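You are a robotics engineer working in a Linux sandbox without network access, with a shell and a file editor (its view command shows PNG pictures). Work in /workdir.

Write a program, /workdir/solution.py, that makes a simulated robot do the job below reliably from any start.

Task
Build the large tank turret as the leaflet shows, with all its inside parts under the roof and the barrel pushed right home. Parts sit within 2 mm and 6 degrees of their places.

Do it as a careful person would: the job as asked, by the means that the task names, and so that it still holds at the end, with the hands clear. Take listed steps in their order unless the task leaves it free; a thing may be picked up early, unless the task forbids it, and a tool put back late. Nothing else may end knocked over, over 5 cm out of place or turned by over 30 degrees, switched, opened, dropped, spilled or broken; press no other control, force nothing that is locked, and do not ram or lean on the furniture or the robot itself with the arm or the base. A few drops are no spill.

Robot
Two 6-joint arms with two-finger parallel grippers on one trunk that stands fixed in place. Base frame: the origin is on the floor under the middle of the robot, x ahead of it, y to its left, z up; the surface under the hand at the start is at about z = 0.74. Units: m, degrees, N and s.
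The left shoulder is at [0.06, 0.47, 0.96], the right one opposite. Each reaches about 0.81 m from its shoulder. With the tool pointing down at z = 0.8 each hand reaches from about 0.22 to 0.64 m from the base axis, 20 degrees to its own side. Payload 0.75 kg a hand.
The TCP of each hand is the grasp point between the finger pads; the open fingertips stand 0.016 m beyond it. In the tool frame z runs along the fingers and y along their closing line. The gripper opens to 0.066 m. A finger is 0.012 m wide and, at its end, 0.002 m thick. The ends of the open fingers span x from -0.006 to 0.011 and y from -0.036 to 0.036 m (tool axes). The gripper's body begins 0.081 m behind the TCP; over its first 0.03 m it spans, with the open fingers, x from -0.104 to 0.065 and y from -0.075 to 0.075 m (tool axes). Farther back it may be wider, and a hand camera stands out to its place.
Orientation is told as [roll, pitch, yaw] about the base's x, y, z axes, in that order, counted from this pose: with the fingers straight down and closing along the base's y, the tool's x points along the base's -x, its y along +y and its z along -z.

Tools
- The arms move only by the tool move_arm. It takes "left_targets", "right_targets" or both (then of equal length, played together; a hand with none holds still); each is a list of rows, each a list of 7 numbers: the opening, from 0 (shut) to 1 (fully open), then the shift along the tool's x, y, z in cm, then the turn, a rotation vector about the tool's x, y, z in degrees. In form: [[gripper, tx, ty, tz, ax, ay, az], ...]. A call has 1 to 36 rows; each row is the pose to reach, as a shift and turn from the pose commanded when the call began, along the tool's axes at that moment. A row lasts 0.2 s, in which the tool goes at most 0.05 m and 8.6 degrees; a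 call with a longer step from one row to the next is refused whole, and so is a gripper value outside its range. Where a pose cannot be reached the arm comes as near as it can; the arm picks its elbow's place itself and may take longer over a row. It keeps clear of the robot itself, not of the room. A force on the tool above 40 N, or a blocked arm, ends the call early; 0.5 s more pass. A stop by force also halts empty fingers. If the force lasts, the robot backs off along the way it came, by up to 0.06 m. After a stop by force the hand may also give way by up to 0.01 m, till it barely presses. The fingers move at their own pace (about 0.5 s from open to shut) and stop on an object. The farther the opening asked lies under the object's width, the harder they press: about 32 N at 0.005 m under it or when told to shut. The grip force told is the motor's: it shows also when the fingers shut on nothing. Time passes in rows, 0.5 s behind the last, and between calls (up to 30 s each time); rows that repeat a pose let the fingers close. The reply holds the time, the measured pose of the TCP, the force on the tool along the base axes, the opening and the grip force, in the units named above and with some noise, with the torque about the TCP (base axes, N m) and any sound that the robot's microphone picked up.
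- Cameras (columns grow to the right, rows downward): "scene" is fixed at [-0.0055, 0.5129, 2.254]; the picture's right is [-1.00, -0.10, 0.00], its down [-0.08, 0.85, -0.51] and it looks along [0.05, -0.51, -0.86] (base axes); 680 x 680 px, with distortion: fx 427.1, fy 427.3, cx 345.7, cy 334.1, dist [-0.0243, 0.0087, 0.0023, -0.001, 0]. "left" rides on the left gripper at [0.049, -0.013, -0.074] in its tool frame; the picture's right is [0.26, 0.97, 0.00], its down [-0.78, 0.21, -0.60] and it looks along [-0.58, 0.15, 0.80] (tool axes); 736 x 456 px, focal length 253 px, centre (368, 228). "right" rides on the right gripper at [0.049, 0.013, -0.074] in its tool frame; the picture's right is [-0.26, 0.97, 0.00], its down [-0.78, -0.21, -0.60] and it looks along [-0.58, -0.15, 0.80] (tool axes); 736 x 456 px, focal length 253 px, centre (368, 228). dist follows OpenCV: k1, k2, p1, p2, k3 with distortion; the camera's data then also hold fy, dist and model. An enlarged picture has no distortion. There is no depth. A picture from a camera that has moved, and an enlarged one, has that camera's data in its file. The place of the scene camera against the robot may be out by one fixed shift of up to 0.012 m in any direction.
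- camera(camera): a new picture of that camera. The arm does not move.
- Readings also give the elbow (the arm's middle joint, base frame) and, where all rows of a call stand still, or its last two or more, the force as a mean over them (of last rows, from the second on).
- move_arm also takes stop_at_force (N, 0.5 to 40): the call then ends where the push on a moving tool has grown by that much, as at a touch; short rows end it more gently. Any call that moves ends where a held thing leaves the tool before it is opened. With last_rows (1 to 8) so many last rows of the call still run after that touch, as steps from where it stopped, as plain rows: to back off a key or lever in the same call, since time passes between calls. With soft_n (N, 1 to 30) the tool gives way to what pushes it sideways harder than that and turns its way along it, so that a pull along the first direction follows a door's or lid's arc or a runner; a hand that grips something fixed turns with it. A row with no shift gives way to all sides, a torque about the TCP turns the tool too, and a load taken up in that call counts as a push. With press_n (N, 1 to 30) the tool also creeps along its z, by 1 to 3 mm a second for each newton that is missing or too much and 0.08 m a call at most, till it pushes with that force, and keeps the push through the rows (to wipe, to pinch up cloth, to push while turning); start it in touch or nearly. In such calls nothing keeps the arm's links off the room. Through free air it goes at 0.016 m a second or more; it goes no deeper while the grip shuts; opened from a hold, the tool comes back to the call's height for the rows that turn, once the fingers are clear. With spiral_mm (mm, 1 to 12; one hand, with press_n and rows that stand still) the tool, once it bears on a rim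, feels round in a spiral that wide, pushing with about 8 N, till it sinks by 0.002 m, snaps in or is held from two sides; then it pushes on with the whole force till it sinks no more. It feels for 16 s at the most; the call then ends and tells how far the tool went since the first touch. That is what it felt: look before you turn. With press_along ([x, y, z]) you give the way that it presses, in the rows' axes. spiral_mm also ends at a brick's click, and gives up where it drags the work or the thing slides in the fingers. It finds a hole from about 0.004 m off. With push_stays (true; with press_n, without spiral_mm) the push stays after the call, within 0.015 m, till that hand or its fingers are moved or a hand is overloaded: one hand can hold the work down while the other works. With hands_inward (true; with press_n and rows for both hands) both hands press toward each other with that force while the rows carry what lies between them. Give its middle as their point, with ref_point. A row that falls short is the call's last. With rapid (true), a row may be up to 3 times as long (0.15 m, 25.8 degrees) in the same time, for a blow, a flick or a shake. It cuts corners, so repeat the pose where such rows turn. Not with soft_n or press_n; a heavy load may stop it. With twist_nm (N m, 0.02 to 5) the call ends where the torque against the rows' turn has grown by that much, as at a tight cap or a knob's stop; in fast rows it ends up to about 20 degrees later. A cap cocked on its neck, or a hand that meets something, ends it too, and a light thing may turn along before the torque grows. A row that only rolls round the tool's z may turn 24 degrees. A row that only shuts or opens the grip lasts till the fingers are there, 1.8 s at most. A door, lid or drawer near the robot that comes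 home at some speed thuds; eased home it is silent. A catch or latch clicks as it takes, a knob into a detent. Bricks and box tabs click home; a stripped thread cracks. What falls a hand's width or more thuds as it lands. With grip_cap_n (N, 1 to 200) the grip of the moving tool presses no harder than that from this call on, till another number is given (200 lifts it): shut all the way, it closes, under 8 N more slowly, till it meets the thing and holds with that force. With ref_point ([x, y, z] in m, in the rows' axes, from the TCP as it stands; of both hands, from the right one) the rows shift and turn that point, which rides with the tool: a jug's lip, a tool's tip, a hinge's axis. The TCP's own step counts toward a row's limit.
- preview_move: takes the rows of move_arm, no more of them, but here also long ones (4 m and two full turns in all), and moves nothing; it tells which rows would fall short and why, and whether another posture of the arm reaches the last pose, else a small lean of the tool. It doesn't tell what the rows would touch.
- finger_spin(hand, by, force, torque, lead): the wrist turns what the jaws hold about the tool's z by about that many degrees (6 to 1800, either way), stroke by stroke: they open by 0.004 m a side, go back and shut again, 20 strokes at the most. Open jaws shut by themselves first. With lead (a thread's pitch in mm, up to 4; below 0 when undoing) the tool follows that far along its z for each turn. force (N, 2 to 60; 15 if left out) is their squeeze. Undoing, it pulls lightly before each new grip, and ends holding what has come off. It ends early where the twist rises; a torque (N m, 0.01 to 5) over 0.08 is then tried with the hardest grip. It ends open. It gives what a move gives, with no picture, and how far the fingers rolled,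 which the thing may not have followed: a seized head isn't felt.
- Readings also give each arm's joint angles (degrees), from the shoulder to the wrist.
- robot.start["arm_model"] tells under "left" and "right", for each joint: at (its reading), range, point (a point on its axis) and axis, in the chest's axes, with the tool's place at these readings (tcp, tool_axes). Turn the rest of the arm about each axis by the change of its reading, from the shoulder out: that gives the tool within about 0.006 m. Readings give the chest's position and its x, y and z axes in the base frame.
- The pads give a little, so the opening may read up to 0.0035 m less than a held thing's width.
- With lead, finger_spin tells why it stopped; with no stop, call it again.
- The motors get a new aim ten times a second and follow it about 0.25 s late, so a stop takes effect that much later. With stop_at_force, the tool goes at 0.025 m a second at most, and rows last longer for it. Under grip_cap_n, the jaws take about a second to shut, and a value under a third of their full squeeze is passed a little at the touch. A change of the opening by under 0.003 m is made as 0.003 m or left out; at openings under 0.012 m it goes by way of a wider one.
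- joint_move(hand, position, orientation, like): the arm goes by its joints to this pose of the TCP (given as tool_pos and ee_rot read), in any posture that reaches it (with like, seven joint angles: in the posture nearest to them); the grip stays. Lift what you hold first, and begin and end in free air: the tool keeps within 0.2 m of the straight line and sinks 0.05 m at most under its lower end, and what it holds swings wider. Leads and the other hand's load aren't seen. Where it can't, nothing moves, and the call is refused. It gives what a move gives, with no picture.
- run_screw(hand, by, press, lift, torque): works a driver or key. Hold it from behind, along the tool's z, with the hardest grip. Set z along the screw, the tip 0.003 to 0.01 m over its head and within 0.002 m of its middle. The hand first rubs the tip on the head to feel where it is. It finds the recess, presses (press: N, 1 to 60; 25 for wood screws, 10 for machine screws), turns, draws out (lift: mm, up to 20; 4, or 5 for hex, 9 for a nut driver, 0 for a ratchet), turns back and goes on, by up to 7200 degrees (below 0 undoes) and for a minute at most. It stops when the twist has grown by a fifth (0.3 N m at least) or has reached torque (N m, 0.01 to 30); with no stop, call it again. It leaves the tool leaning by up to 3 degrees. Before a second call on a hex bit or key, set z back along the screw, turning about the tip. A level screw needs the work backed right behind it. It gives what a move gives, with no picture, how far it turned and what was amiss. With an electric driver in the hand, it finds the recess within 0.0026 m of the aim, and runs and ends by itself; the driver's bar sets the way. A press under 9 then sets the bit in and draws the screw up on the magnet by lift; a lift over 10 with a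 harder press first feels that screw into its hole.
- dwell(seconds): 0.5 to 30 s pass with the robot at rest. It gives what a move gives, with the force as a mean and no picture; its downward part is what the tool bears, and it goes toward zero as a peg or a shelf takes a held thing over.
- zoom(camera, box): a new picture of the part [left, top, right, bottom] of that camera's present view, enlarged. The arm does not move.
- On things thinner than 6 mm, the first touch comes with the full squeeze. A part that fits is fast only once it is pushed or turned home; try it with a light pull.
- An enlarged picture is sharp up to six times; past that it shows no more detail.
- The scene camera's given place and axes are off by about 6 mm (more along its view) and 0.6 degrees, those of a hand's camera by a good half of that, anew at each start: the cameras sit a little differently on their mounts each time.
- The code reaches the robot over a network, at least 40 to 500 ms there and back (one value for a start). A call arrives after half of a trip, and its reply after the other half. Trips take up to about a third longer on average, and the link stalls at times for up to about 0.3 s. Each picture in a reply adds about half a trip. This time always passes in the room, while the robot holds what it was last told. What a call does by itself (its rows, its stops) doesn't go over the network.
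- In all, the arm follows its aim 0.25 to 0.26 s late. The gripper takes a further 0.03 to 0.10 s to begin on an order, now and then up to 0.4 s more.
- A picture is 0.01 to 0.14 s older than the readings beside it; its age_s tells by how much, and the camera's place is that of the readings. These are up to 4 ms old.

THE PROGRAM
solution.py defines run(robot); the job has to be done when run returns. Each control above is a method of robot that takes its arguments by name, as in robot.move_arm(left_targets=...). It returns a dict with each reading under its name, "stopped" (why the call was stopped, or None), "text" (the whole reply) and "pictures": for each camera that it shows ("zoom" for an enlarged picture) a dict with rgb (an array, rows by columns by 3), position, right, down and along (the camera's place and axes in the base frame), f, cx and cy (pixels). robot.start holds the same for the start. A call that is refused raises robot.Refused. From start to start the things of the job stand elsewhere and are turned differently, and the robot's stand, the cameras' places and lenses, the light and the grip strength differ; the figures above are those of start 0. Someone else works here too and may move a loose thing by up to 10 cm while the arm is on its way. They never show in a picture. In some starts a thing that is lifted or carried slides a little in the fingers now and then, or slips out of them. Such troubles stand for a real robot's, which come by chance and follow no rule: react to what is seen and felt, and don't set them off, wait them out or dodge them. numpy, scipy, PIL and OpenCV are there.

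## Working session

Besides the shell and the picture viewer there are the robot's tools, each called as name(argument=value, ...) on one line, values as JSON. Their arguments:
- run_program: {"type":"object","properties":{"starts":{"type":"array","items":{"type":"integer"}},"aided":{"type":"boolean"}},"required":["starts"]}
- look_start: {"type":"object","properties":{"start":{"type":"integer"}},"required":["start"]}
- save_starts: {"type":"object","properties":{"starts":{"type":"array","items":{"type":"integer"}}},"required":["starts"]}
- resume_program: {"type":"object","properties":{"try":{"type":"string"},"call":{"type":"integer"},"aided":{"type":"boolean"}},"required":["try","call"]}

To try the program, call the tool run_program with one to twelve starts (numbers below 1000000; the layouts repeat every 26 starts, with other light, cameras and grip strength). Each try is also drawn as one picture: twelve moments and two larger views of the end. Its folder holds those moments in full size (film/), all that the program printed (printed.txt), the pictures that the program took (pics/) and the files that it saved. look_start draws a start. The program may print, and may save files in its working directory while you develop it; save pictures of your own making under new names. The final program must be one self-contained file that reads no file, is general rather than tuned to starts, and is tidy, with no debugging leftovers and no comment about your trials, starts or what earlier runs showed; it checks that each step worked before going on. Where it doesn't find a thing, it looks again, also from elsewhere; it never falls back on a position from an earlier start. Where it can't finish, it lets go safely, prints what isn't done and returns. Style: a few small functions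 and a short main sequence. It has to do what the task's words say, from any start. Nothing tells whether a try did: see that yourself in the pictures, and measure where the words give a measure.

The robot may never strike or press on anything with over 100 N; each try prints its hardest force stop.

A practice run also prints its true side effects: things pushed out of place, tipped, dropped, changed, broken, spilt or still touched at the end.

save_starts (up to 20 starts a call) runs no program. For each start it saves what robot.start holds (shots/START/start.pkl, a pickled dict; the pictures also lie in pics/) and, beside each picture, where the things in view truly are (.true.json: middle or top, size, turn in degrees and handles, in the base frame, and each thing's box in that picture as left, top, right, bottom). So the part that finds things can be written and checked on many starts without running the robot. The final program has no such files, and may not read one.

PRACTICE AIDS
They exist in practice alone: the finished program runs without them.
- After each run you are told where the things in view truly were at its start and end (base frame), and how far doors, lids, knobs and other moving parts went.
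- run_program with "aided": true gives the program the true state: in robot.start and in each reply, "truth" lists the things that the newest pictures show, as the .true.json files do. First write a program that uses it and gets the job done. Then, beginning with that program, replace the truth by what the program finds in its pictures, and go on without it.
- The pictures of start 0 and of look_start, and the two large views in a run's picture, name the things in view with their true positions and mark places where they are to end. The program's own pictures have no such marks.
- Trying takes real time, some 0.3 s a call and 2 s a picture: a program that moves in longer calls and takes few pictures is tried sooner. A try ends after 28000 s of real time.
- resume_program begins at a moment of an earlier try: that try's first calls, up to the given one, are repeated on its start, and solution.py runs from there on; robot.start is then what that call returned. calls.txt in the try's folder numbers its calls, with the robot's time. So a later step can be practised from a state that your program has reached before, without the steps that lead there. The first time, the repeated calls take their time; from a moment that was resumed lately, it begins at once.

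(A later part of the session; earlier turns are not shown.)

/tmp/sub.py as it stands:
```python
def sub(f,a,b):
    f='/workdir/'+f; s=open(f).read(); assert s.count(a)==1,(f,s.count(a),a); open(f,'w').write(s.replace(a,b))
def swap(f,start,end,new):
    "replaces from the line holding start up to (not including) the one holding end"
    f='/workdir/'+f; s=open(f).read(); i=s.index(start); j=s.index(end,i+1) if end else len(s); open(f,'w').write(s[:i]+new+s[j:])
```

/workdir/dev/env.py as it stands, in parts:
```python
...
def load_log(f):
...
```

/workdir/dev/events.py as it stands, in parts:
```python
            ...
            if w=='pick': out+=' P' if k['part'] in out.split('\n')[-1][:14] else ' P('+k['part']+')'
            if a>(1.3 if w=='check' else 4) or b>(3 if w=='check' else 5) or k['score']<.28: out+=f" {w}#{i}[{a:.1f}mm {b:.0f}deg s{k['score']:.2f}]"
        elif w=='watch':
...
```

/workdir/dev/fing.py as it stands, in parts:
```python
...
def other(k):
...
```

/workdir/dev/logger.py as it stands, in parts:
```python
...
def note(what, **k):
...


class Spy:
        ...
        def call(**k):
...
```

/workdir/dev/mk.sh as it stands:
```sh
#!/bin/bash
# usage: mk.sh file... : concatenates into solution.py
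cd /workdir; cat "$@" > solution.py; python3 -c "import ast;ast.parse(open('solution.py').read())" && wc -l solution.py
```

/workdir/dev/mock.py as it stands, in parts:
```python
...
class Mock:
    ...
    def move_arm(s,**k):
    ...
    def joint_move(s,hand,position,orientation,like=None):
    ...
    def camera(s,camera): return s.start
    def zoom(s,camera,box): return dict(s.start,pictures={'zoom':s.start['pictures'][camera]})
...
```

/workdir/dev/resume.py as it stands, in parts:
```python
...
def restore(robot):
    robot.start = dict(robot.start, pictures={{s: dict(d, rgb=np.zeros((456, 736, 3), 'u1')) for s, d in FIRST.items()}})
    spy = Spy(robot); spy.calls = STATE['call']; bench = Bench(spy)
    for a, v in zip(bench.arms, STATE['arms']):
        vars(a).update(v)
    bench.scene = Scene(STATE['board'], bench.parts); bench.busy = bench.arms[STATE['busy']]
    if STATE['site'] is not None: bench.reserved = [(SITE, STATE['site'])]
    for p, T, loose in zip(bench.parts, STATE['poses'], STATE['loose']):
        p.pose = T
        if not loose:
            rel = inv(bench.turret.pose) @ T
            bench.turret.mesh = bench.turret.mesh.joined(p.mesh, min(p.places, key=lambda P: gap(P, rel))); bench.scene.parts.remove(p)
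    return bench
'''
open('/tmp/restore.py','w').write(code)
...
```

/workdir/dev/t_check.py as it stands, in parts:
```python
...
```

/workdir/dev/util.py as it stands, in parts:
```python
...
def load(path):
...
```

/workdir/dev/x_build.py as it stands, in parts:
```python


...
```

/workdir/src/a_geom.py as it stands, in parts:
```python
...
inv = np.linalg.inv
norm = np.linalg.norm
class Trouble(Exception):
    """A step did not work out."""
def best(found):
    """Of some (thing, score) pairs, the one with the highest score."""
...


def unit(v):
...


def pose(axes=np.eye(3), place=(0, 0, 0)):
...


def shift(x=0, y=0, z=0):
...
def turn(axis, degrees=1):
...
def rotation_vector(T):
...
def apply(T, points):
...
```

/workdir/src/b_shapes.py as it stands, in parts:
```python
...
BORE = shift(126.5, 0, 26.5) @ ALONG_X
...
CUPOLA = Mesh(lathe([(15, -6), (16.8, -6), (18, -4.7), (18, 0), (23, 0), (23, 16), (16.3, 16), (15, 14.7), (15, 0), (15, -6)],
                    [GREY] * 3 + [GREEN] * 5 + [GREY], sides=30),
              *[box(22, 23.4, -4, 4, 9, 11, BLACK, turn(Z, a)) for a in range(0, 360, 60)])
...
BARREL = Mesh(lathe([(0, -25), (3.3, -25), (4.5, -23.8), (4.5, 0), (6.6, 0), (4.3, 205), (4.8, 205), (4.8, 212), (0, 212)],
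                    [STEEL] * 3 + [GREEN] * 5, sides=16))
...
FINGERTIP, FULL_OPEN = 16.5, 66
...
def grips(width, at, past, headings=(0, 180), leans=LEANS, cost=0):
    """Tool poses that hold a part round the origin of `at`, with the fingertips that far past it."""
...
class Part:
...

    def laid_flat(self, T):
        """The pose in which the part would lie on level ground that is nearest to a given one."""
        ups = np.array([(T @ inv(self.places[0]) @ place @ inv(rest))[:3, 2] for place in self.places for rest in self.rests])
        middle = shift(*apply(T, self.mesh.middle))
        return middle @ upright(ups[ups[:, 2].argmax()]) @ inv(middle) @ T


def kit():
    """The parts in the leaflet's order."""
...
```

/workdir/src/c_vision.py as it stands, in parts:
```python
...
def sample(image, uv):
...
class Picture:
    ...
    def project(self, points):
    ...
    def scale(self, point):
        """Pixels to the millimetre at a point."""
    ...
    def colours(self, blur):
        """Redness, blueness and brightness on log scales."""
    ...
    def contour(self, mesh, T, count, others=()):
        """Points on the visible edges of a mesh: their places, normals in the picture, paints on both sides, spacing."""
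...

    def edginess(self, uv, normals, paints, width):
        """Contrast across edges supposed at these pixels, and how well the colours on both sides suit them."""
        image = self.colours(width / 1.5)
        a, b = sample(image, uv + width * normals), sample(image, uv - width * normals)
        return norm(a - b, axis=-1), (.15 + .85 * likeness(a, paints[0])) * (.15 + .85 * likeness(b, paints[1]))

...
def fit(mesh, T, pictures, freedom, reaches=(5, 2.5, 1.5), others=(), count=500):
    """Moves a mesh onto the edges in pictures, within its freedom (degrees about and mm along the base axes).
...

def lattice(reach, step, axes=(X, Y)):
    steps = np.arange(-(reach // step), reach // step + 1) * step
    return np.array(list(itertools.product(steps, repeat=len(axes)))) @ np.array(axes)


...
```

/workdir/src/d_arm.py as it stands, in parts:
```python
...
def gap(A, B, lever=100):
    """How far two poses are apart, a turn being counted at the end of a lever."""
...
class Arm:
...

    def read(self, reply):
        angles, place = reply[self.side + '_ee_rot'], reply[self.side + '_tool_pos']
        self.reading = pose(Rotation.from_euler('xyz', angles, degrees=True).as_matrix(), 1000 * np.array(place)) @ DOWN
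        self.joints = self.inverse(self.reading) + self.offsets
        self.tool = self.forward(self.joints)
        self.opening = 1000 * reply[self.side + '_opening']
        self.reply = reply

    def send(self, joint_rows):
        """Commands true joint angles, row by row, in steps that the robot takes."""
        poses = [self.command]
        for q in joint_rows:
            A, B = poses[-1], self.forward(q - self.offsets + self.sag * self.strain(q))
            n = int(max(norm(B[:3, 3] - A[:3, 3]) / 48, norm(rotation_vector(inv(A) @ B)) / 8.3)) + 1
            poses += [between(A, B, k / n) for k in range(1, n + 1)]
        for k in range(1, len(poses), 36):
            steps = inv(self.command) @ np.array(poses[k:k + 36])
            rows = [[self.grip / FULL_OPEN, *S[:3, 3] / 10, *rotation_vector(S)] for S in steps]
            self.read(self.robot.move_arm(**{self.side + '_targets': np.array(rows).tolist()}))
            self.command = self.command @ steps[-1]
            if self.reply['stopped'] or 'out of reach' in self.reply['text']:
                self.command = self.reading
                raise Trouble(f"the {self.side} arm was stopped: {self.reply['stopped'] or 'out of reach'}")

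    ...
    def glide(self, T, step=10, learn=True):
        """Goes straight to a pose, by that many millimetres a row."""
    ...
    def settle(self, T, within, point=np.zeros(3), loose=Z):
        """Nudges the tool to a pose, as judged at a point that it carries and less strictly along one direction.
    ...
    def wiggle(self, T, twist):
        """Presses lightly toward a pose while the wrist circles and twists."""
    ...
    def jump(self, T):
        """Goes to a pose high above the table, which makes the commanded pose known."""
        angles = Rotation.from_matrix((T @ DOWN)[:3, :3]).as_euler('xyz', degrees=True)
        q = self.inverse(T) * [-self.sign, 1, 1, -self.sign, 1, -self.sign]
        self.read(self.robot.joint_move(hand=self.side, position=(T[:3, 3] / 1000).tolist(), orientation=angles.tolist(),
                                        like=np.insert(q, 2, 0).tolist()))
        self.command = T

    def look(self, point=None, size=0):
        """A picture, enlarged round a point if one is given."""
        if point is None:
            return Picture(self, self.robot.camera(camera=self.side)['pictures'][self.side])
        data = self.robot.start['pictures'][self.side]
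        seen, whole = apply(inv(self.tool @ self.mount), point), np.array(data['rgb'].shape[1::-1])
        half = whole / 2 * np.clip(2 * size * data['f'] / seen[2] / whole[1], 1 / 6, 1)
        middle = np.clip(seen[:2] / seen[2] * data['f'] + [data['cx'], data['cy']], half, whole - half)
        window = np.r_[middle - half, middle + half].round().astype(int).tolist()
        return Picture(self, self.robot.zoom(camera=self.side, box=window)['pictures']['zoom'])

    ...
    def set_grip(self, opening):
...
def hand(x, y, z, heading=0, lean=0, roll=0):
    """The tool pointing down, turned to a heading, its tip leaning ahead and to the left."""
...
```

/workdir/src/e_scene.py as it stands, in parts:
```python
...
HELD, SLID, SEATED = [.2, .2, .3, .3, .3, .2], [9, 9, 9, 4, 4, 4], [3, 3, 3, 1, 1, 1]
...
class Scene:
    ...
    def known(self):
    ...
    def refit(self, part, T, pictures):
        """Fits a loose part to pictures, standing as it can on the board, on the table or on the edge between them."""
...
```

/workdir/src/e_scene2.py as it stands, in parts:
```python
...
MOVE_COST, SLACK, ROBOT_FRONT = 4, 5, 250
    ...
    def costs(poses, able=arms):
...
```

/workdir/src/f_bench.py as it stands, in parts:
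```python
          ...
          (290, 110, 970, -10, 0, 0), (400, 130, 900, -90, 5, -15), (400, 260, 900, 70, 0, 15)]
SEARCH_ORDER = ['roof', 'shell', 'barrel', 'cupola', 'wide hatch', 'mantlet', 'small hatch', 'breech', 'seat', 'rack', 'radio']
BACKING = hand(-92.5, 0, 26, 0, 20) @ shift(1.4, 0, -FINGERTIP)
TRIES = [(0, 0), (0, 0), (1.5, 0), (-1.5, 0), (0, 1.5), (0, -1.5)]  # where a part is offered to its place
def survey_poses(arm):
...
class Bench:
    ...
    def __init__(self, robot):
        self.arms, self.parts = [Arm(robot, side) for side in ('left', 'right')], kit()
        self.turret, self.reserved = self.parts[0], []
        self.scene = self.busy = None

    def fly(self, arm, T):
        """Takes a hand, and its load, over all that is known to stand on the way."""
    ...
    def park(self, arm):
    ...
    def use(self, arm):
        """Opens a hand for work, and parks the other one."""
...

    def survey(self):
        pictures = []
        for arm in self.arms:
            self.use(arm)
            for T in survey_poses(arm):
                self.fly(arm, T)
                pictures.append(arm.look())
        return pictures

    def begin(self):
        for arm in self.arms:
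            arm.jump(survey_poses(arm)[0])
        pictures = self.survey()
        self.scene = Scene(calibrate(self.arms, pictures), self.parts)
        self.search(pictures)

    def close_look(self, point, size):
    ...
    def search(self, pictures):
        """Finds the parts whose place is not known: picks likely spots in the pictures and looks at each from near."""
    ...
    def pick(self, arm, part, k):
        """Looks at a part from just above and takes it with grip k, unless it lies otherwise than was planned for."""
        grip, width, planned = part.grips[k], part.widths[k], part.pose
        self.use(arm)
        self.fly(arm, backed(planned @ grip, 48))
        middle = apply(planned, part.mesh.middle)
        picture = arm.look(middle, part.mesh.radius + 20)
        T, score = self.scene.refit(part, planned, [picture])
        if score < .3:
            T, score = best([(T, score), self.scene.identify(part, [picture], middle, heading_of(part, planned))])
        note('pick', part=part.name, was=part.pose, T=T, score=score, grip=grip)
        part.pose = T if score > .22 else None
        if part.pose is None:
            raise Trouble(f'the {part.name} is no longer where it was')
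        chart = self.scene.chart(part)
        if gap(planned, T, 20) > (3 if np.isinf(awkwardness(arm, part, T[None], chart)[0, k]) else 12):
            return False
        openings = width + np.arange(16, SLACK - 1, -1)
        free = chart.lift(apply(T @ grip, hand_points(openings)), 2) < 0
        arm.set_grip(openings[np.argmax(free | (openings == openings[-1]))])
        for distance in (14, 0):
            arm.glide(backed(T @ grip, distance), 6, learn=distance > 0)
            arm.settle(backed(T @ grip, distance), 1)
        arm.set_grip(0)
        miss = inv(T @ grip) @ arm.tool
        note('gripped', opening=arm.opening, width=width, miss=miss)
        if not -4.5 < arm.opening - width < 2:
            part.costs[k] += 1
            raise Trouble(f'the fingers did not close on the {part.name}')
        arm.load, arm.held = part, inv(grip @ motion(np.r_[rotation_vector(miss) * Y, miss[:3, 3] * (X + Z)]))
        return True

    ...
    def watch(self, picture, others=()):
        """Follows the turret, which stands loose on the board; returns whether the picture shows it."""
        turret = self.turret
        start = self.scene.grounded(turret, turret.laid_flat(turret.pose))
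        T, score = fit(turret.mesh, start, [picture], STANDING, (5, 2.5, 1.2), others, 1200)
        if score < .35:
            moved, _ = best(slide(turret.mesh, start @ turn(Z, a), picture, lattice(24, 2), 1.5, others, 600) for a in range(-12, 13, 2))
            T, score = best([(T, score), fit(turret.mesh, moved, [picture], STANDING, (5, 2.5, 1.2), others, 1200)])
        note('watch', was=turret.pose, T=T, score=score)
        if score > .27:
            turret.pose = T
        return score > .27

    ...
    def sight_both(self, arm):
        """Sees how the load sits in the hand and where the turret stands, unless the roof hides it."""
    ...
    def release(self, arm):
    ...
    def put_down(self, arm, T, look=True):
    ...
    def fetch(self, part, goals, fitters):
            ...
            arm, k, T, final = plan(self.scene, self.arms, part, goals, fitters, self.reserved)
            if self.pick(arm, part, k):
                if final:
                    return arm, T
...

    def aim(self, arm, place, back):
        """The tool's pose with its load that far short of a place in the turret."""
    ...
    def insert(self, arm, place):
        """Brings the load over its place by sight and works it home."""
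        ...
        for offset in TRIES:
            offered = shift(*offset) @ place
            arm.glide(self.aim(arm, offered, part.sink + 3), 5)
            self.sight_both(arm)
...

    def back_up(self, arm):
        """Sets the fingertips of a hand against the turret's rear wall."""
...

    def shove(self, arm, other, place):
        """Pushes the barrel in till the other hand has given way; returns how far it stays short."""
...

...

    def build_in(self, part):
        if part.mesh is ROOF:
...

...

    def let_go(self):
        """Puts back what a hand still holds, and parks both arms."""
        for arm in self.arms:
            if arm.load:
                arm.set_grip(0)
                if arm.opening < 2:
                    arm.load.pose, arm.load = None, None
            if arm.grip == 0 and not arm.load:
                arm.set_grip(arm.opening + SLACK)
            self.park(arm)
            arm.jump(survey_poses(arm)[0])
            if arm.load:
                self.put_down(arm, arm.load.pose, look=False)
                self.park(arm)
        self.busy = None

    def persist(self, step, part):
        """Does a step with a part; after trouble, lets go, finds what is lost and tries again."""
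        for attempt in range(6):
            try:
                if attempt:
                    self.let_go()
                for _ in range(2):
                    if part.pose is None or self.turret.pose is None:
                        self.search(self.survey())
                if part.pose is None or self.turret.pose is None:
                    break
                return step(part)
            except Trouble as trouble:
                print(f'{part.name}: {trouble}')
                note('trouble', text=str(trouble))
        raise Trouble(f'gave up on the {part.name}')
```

```bash
cd /workdir/dev; cat > t_cup.py <<'E'
from env import *
part=[p for p in kit() if p.name=='cupola'][0]; ims=[]
def slot_turn(picture, T):
    a = np.radians(np.arange(0, 360, 2))
    rings = apply(T, np.array([np.c_[23 * np.cos(a), 23 * np.sin(a), 0 * a + z] for z in (6, 10, 14)]))
    uv = picture.project(rings)
    low, middle, high = sample(picture.colours(1), uv)[..., 2]
    facing = (unit(picture.camera[:3, 3] - rings[1]) * unit(rings[1] - apply(T, 10 * Z))).sum(1)
    wave = (np.maximum(np.minimum(low, high) - middle, 0) * np.maximum(facing - .1, 0) * sample(picture.clear, uv[1]) * np.exp(6j * a)).sum()
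    return np.degrees(np.angle(wave)) / 6, abs(wave)
for f in sys.argv[1:]:
    arms,pics,notes,B=load_log(f); out=''
    for w,k,i in notes:
        if w in('search','pick','sight') and k.get('best',k['part'])=='cupola' and k['score']>.2:
            t=[x for n,x in pics[i].truth or [] if n=='cupola']
            if not t: continue
            e=lambda T:(np.degrees(np.arctan2(T[1,0],T[0,0]))-t[0]['yaw']+30)%60-30
            a,s=slot_turn(pics[i],k['T'])
            out+=f" {w}#{i} {e(k['T']):.0f}>{e(k['T']@turn(Z,a)):.0f}({s:.2f})"
    print(f[-7:],out)
E
python3 t_cup.py ../runs/031_start{2,5,6,13,19,21}
```

```text
_start2  search#18 -0>-0(0.00) pick#68 -0>1(0.58) sight#69 -0>0(1.99) pick#70 -0>-0(0.00) sight#71 -0>8(0.00) sight#72 -0>23(0.00)
_start5  search#18 8>8(0.00) search#91 1>1(0.00) pick#92 0>0(0.00) sight#93 1>-3(0.03) pick#94 3>22(0.00) sight#95 2>-1(0.15) sight#96 2>-1(0.22)
_start6  search#18 -2>-2(0.00) pick#84 -1>0(1.83) sight#85 -1>0(4.24) pick#86 -0>0(1.25) sight#87 -0>-0(3.81) sight#88 -0>-1(3.83)
start13  search#18 1>1(0.00) pick#69 0>25(0.00) sight#70 0>-26(0.00) pick#71 0>-1(0.00) sight#72 1>-2(0.10) sight#73 0>-2(0.10)
start19  search#19 -2>-3(0.08) search#90 0>0(0.00) pick#91 1>13(0.00) sight#92 1>2(0.04) pick#93 -2>-0(1.78) sight#94 -3>-0(3.34) sight#95 -3>0(3.14)
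start21  search#19 20>-10(0.00) pick#65 15>-1(0.25) sight#66 15>0(1.26) pick#67 16>10(0.00) sight#68 16>2(0.03) sight#69 16>0(0.09)
```

```bash
cd /workdir; python3 - <<'E'
import sys; sys.path.insert(0,'/tmp')
from sub import *
sub('src/c_vision.py','''    def edginess(self,''','''    def drift(self, mesh, A, B, near):
        """How far (mm) a mesh's outline, near its origin, lies apart in this picture between two poses."""
        points, normals, _, _ = self.contour(mesh, A, 600)
        moves = ((self.project(apply(B @ inv(A), points)) - self.project(points)) * normals).sum(1)
        moves = moves[norm(points - A[:3, 3], axis=1) < near] / self.scale(A[:3, 3])
        return np.quantile(np.abs(moves), .9) if len(moves) else np.inf

    def edginess(self,''')
sub('src/c_vision.py','''def lattice(reach''','''def turned_to_slots(T, picture):
    """The cupola's pose, turned so that its six vision slots lie on the dark marks round its wall, if they show."""
    a = np.radians(np.arange(0, 360, 2))
    rings = apply(T, np.array([np.c_[23 * np.cos(a), 23 * np.sin(a), 0 * a + z] for z in (6, 10, 14)]))
    low, middle, high = sample(picture.colours(1)[..., 2] * picture.clear, picture.project(rings))
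    facing = (unit(picture.camera[:3, 3] - rings[1]) * unit(rings[1] - apply(T, 10 * Z))).sum(1)
    wave = (np.clip(np.minimum(low, high) - middle, 0, 1) * np.maximum(facing - .1, 0) * np.exp(6j * a)).sum()
    return T @ turn(Z, np.degrees(np.angle(wave)) / 6) if abs(wave) > .05 else T


def lattice(reach''')
E
cd dev; sed -i 's|D\[part.name\].append(f"\[.*|D[part.name].append(f"{p.drift(part.mesh,goal,T,30 if part.mesh is BARREL else 99):.1f}/{p.drift(part.mesh,goal,shift(z=5)@goal,30 if part.mesh is BARREL else 99):.1f}")|' t_check.py; export OMP_NUM_THREADS=1 OPENBLAS_NUM_THREADS=1; python3 t_check.py ../runs/031_start{2,5,6,13,19,21}
```

```text
rack 0.9/1.3 0.7/1.4 0.7/1.5 1.6/2.3 0.8/2.3 0.7/1.8
radio 0.2/1.1 0.2/1.1 0.6/3.1 0.2/1.2 0.8/3.1 0.5/1.0
seat 0.5/2.6 0.5/1.7 0.2/1.3 0.5/2.2 0.2/1.2 0.3/2.5 0.4/2.6 0.5/1.9 0.8/2.5 0.6/2.1 0.5/2.5 0.1/1.6
breech 1.3/1.4 1.0/2.0 0.6/2.2 1.0/2.4 0.7/2.2 1.1/2.2
mantlet 1.0/1.8 1.3/1.9 1.2/1.8 0.9/1.9 0.8/1.7 0.9/3.5
roof 0.4/2.3 0.4/2.2 0.8/2.2 1.0/2.6 0.4/3.0 1.8/2.6
small hatch 1.1/1.5 1.0/1.6 0.4/1.2 0.5/1.5 0.5/2.6 0.6/1.3
cupola 0.8/1.8 0.8/2.3 0.5/3.4 0.2/2.2 0.5/3.3 0.5/2.1
wide hatch 0.9/1.6 0.9/2.3 0.5/3.2 0.6/1.7 0.7/3.0 0.6/2.2
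barrel 0.3/3.1 1.9/3.1 1.0/1.8 0.5/3.3 0.6/3.2 0.6/3.2 0.2/3.3
```

```bash
cd /workdir; python3 - <<'E'
import sys; sys.path.insert(0,'/tmp')
from sub import *
F='src/f_bench.py'
swap(F,"    def shove(self","    def build_in",'''    def depth(self, arm, place):
        """How far the load still stands out of its place."""
        return (inv(self.turret.pose @ place) @ arm.tool @ arm.held)[2, 3]

    def shove(self, arm, other, place):
        """Pushes the barrel in till the other hand gives way, then eases off; returns how far it stays short."""
        rest, way = other.tool, -self.turret.pose[:3, 0]
        back, given = min(self.depth(arm, place), arm.load.sink), 0
        while self.depth(arm, place) + given - back < 13 and back > -25:
            back -= 4
            T = shift(z=-1.5 * (back < 5)) @ self.aim(arm, place, back)  # a little low, to keep the mantlet down
            arm.glide(T, 2, learn=False)
            if self.depth(arm, place) + given - back > 3:
                arm.wiggle(T, .7)
            other.read(arm.reply)
            given = (other.tool - rest)[:3, 3] @ way
            note('shove', back=back, given=given, short=self.depth(arm, place) + given, off=(arm.tool - T)[:3, 3])
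        self.turret.pose = shift(*given * way) @ self.turret.pose
        short = self.depth(arm, place)
        arm.glide(arm.tool, learn=False)
        return short

    def push_home(self, arm, place):
        """Slides the barrel into the mantlet, against the left hand."""
        left, sink = self.arms[0], arm.load.sink
        if not self.in_bore(arm):
            self.fly(arm, self.aim(arm, place, sink + 15))
        for offset in TRIES:
            offered = place @ shift(*offset)
            self.back_up(left)
            self.sight_both(arm)
            if not self.in_bore(arm):
                arm.glide(self.aim(arm, offered, sink + 5), 3)
                self.sight_both(arm)
                arm.settle(self.aim(arm, offered, sink + 2), .7, apply(arm.held, -sink * Z), self.turret.pose[:3, 0])
            short = self.shove(arm, left, offered)
            left.glide(self.turret.pose @ shift(-8) @ BACKING, 3, learn=False)
            self.park(left)
            if short < 4:
                return self.release(arm)
            if not self.in_bore(arm):
                arm.glide(self.aim(arm, place, sink + 15), 3, learn=False)
        raise Trouble('the barrel does not go in')

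    def in_bore(self, arm):
        """Whether a hand holds the barrel with its spigot in the mantlet."""
        return arm.load.mesh is BARREL and gap(arm.tool @ arm.held, self.last_seen @ BORE @ shift(z=5), 0) < 15

    def check(self, arm, part, place):
        """Looks whether a part sits in its place, if need be from a second side."""
        arm.set_grip(FULL_OPEN)
        turret = self.turret
        for first in (True, False):
            picture = arm.look() if first else self.close_look(apply(turret.pose, place[:3, 3] / 2), 110)
            if (self.watch if first else self.need_turret)(picture, [(part.mesh, part.pose)]):
                goal = turret.pose @ place
                T, score = fit(part.mesh, goal, [picture], SEATED, (4, 2, 1.2), [(turret.mesh, turret.pose)])
                drift = picture.drift(part.mesh, goal, T, 30 if part.mesh is BARREL else np.inf)
                note('check', part=part.name, was=goal, T=T, score=score, drift=drift)
                if score > .18 and drift < 2.2 and (part.turns > 2 or abs(rotation_vector(inv(goal) @ T)[2]) < 5):
                    return
        T, score = best([(T, score), self.scene.refit(part, part.pose, [picture])])
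        part.pose = T if score > .24 else None
        raise Trouble(f'the {part.name} is not in its place')

''')
sub(F,"""        if score > .27:
            turret.pose = T
""","""        if score > .27:
            turret.pose = self.last_seen = T
""")
sub(F,"self.scene = self.busy = None","self.scene = self.busy = self.last_seen = self.last_grip = None\n        self.rounds = 0")
sub(F,"offered = shift(*offset) @ place\n","offered = place @ shift(*offset)\n")
sub(F,"if not -4.5 < arm.opening - width < 2:\n            part.costs[k] += 1\n","if not -4.5 < arm.opening - width < 3:\n")
sub(F,"""        note('pick', part""","""        if part.mesh is CUPOLA:
            T = turned_to_slots(T, picture)
        note('pick', part""")
sub(F,"""            if self.pick(arm, part, k):
""","""            self.last_grip = part, k
            if self.pick(arm, part, k):
""")
swap(F,"    def survey(self","    def begin",'''    def survey(self):
        """Pictures of the whole table, taken from other places each time."""
        pictures, (ahead, aside, swing) = [], VARIANTS[self.rounds % len(VARIANTS)]
        self.rounds += 1
        for arm in self.arms:
            self.use(arm)
            for T in survey_poses(arm):
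                self.fly(arm, shift(ahead, aside * arm.sign) @ T @ turn(Z, swing * arm.sign))
                pictures.append(arm.look())
        return pictures

''')
sub(F,"SEARCH_ORDER = [","VARIANTS = [(0, 0, 0), (-15, 45, 20), (-25, -30, -20)]  # shifts and turns of these poses, for looking again\nSEARCH_ORDER = [")
swap(F,"    def let_go",None,'''    def let_go(self):
        """Puts back what a hand still holds, and parks both arms."""
        for arm in self.arms:
            if arm.load:
                arm.set_grip(0)
                if arm.opening < 2:
                    arm.load.pose, arm.load = None, None
                elif self.in_bore(arm):
                    self.release(arm)
            if arm.grip == 0 and not arm.load:
                arm.set_grip(arm.opening + SLACK)
            self.park(arm)
            arm.jump(survey_poses(arm)[0])
            if arm.load:
                self.put_down(arm, arm.load.pose, look=False)
                self.park(arm)
        self.busy = None

    def find_lost(self):
        """Searches for the parts whose place is not known; returns the names of those that stay lost."""
        for _ in range(4):
            if len(self.scene.known()) < len(self.scene.parts):
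                self.search(self.survey())
        return [part.name for part in self.scene.parts if part.pose is None]

    def persist(self, step, part):
        """Does a step with a part; after trouble, lets go, finds what is lost and tries again."""
        for attempt in range(8):
            try:
                if attempt:
                    self.let_go()
                lost = self.find_lost()
                if lost:
                    break
                return step(part)
            except Trouble as trouble:
                print(f'{part.name}: {trouble}')
                note('trouble', text=str(trouble))
                if attempt and self.last_grip:
                    self.last_grip[0].shun(self.last_grip[1])
        raise Trouble(f'cannot find the {lost[0]}' if lost else f'gave up on the {part.name}')
''')
sub('src/b_shapes.py','''    def laid_flat(self, T):''','''    def shun(self, k):
        """Makes a grip that has failed, and those like it, dearer."""
        self.costs = self.costs + 3 / (1 + np.array([gap(grip, self.grips[k], 30) for grip in self.grips]) / 10)

    def laid_flat(self, T):''')
A='src/d_arm.py'
sub(A,"""            self.read(self.robot.move_arm(**{self.side + '_targets': np.array(rows).tolist()}))
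""","""            self.read(self.call('move_arm', **{self.side + '_targets': np.array(rows).tolist()}))
""")
sub(A,"""        self.read(self.robot.joint_move(hand=self.side, position=(T[:3, 3] / 1000).tolist(), orientation=angles.tolist(),
                                        like=np.insert(q, 2, 0).tolist()))""","""        self.read(self.call('joint_move', hand=self.side, position=(T[:3, 3] / 1000).tolist(), orientation=angles.tolist(),
                            like=np.insert(q, 2, 0).tolist()))""")
sub(A,"self.robot.camera(camera=self.side)","self.call('camera', camera=self.side)")
sub(A,"self.robot.zoom(camera=self.side, box=window)","self.call('zoom', camera=self.side, box=window)")
sub(A,"""    def read(self, reply):""","""    def call(self, control, **arguments):
        try:
            return getattr(self.robot, control)(**arguments)
        except self.robot.Refused as refusal:
            raise Trouble(f'{control} was refused: {refusal}') from refusal

    def read(self, reply):""")
sub('dev/events.py',"if a>(1.3 if w=='check' else 4) or b>(3 if w=='check' else 5) or k['score']<.28:","if w=='check' and 'drift' in k: a=k['drift']; b=0\n            if a>(1.5 if w=='check' else 4) or b>(3 if w=='check' else 6) or k['score']<(.22 if w=='sight' else .27):")
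sub('dev/resume.py',"    return bench\n","    bench.last_seen = bench.turret.pose; bench.rounds = 1\n    return bench\n")
E
grep -n "lost" src/f_bench.py; cat dev/t_plan.py | head -40; cat dev/mock.py | head -60
```

```text
333:    def find_lost(self):
334:        """Searches for the parts whose place is not known; returns the names of those that stay lost."""
341:        """Does a step with a part; after trouble, lets go, finds what is lost and tries again."""
346:                lost = self.find_lost()
347:                if lost:
355:        raise Trouble(f'cannot find the {lost[0]}' if lost else f'gave up on the {part.name}')
from env import *
def lean(T): return np.degrees(np.arccos(min(1,-T[2,2])))
def do(S,arms,p,goals,fitters,res):
    out=''
    for _ in range(5):
        try: arm,k,T,done=plan(S,arms,p,goals,fitters,res)
        except Trouble: return out+' FAIL!!!'
        out+=f" {arm.side[0].upper()}{lean(p.pose@p.grips[k]):.0f}>{lean(T@p.grips[k]):.0f}/w{p.widths[k]:.0f}" + (f"({NOTES[-1][1]['total']:.0f})" if NOTES[-1][1]['total']>7 and not out else '')
        p.pose=T
        if done: return out
    return out+' LOOP'
for n in map(int,sys.argv[1:]):
    t0=time.time(); arms,S=truth_scene(n); site=choose_site(S,arms); res=[(SITE,site)]
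    print(n,'board',S.board[:2,3].round(),'site',site[:2,3].round(),round(np.degrees(np.arctan2(site[1,0],site[0,0]))),'cost',round(NOTES[-1][1]['cost'],1),end=' | ')
    for p in in_the_way(S,arms,site): print('clear',p.name+do(S,arms,p,None,arms,res),end='; ')
    shell=S.parts[0]; print('shell'+do(S,arms,shell,site[None],arms,()),end='; '); shell.pose=site
    for p in S.parts[1:]:
        if p.pose is None: p.pose=site@p.places[0]; print(p.name,'?',end='; ')
        else: print(p.name[:5]+do(S,arms,p,site@p.places,arms[1:] if p.name=='barrel' else arms[:1],res),end='; ')
        shell.mesh=shell.mesh.joined(p.mesh,p.places[0]); S.parts.remove(p)
    print(round(time.time()-t0),'s')
"kinematic stand-in for the robot, to catch plain errors before a real try"
import pickle, numpy as np, sys
from scipy.spatial.transform import Rotation as Rot
class Mock:
    Refused=RuntimeError
    def __init__(s,n=3):
        s.start=pickle.load(open(f'/workdir/shots/{n}/start.pkl','rb')); s.r=dict(s.start); s.n=0
    def move_arm(s,**k):
        s.n+=1; s.r=dict(s.r)
        for side in ('left','right'):
            rows=k.get(side+'_targets')
            if not rows: continue
            a=np.array([[0]*7]+rows); assert len(rows)<=36
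            assert np.linalg.norm(np.diff(a[:,1:4],axis=0),axis=1).max()<=5
            R=Rot.from_rotvec(a[:,4:],degrees=True); assert np.degrees((R[:-1].inv()*R[1:]).magnitude()).max()<=8.6
            D=np.diag([-1.,1,-1]); R0=Rot.from_euler('xyz',s.r[side+'_ee_rot'],degrees=True).as_matrix()@D
            s.r[side+'_tool_pos']=list(s.r[side+'_tool_pos']+R0@a[-1,1:4]/100)
            s.r[side+'_ee_rot']=list(Rot.from_matrix(R0@R[-1].as_matrix()@D).as_euler('xyz',degrees=True)); s.r[side+'_opening']=.066*a[-1,0]
        return s.r
    def joint_move(s,hand,position,orientation,like=None):
        s.r=dict(s.r); s.r[hand+'_tool_pos']=position; s.r[hand+'_ee_rot']=orientation; return s.r
    def camera(s,camera): return s.start
    def zoom(s,camera,box): return dict(s.start,pictures={'zoom':s.start['pictures'][camera]})
    def dwell(s,seconds): return s.r
if __name__=='__main__':
    import runpy,os; os.makedirs('/tmp/mock',exist_ok=True); os.chdir('/tmp/mock')
    runpy.run_path('/workdir/solution.py')['run'](Mock())
```

```bash
cd /workdir; python3 - <<'E'
import sys; sys.path.insert(0,'/tmp')
from sub import *
F='src/f_bench.py'
sub(F,"""                lost = self.find_lost()
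                if lost:
                    break
""","""                if not self.find_lost():
                    break
""")
sub(F,"""f'cannot find the {lost[0]}' if lost else f'gave up on the {part.name}'""","""f'gave up on the {part.name}'""")
swap(F,"    def find_lost","    def persist",'''    def find_lost(self):
        """Searches for the parts whose place is not known; returns whether all are found."""
        for attempt in range(5):
            lost = [part.name for part in self.scene.parts if part.pose is None]
            if not lost:
                return True
            print('not found:', *lost)
            if attempt < 4:
                self.search(self.survey())

''')
sub(F,"self.scene = self.busy = self.last_seen = self.last_grip = None\n        self.rounds = 0","self.scene = self.busy = self.last_grip = None\n        self.last_seen, self.rounds = np.eye(4), 0")
E
cd dev; export OMP_NUM_THREADS=1; timeout 500 python3 t_plan.py 0 1 3 4 7 8 9 10 12 25 | cut -c1-420; cd ..; dev/mk.sh src/*.py dev/logger.py dev/x_build.py
```

```text
0 board [535. -50.] site [435. 200.] -120 cost 9.3 | clear radio L0>0/w16; clear seat L0>0/w22; clear breech L8>8/w24; shell L35>35/w6(10) L9>9/w6; rack L16>16/w56(8); radio L16>16/w30; seat R16>16/w22(8) L8>8/w22; seat L0>0/w22; breec L8>8/w24; mantl R16>16/w22(8) L16>0/w22; roof L16>16/w24; small R16>16/w5(9) L8>8/w5; cupol R16>16/w46(8) L8>8/w46; wide  R8>8/w13(7) L8>8/w13; barre R17>16/w12; 37 s
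1 board [435.   0.] site [385. 200.] -110 cost 3.0 | clear radio L0>0/w16; shell L9>9/w6; rack L0>0/w26; radio L16>16/w30; seat L0>0/w22; seat R8>8/w22(7) L8>8/w22; breec L8>8/w24; mantl R9>9/w40(13) L16>0/w22; roof L0>0/w24; small R8>8/w5 L0>0/w5; cupol R8>8/w46 L0>0/w46; wide  R8>8/w13 L0>0/w13; barre R13>8/w12; 31 s
3 board [485.   0.] site [385. 210.] -110 cost 3.0 | clear rack L0>0/w26; shell L12>12/w6; rack L0>0/w26; radio L34>34/w30(10) L16>16/w30; seat L0>0/w22; seat L8>8/w22; breec L0>0/w24; mantl R18>18/w40(14) L16>0/w22; roof L0>0/w24; small R16>16/w19(9) L16>16/w5; cupol R16>16/w46(8) L16>16/w46; wide  R16>16/w13(7) L16>16/w13; barre R9>8/w12; 34 s
4 board [435. -50.] site [335. 140.] -90 cost 7.6 | clear seat L0>0/w22; shell L12>12/w6; rack R8>8/w26(10) L8>8/w26; radio L8>8/w30; seat L8>8/w22; seat L8>8/w22; breec L0>0/w24; mantl R8>8/w22(8) L16>0/w22; roof L0>0/w24; small hatch ?; cupol R0>0/w46 L0>0/w46; wide  R8>8/w13 L16>16/w13; barre R10>0/w12; 31 s
7 board [485.   0.] site [405. 210.] -110 cost 0.0 | clear breech L0>0/w24; shell L12>12/w6; rack L0>0/w26; radio L16>16/w30; seat L25>25/w22; seat R8>8/w22 L8>8/w22; breec L0>0/w24; mantl R24>24/w22(10) L16>0/w22; roof L0>0/w24; small R8>8/w5(7) L8>8/w5; cupol R8>8/w46 L0>0/w46; wide  R8>8/w13 L8>8/w13; barre R19>16/w12; 34 s
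8 board [485.   0.] site [385. 210.] -110 cost 3.0 | clear seat L0>0/w22; shell L12>12/w6; rack R25>25/w26(16) L25>25/w56; radio L25>25/w30(9); seat R16>16/w22(10) L16>16/w22; seat L8>8/w22; breec L0>0/w24; mantl L25>20/w22(9); roof L0>0/w24; small L16>16/w5; cupol R8>8/w46(8) L8>8/w46; wide  R8>8/w13 L8>8/w13; barre R9>8/w12; 30 s
9 board [485.   0.] site [385. 210.] -110 cost 3.0 | clear breech L8>8/w24; shell L12>12/w6; rack L25>25/w56(8); radio L16>16/w30; seat L0>0/w22; seat L16>16/w22; breec L0>0/w24; mantl R16>16/w22(8) L16>0/w22; roof L0>0/w24; small R8>8/w5 L8>8/w5; cupol R8>8/w46 L0>0/w46; wide  R8>8/w13 L8>8/w13; barre R9>8/w12; 30 s
10 board [435.  50.] site [395. 210.] -110 cost 3.0 | clear radio L8>8/w16; shell L9>9/w6; rack R8>8/w26(10) L8>8/w26; radio L16>16/w30; seat L0>0/w22; seat L27>27/w22(11) L45>34/w22; breec L16>16/w24; mantl R8>8/w22(8) L16>0/w22; roof L0>0/w24; small R8>8/w5 L8>8/w5; cupol R8>8/w46 L0>0/w46; wide  R8>8/w13 L8>8/w13; barre R19>16/w12; 31 s
12 board [535.   0.] site [435. 200.] -120 cost 6.3 | clear seat L0>0/w22; clear seat L0>0/w22; shell L26>26/w6(8) L9>9/w6; rack L25>25/w56(9); radio L16>16/w30; seat L8>8/w22; seat L0>0/w22; breec L0>0/w24; mantl R27>27/w40(15) L16>0/w22; roof L0>0/w24; small R16>16/w5(7) L8>8/w5; cupol R8>8/w46(8) L0>0/w46; wide  R16>16/w13(8) L8>8/w13; barre R17>16/w12; 33 s
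25 board [435.  50.] site [395. 210.] -110 cost 3.0 | clear seat L0>0/w22; shell L9>9/w6; rack R8>8/w26(10) L0>0/w26; radio L16>16/w30; seat L11>11/w22(14) L45>34/w22; seat L8>8/w22; breec L8>8/w24; mantl R8>8/w22(8) L16>0/w22; roof L0>0/w24; small R8>8/w5 L8>8/w5; cupol R8>8/w46 L0>0/w46; wide  R8>8/w13 L8>8/w13; barre R19>16/w12; 32 s
1461 solution.py
```

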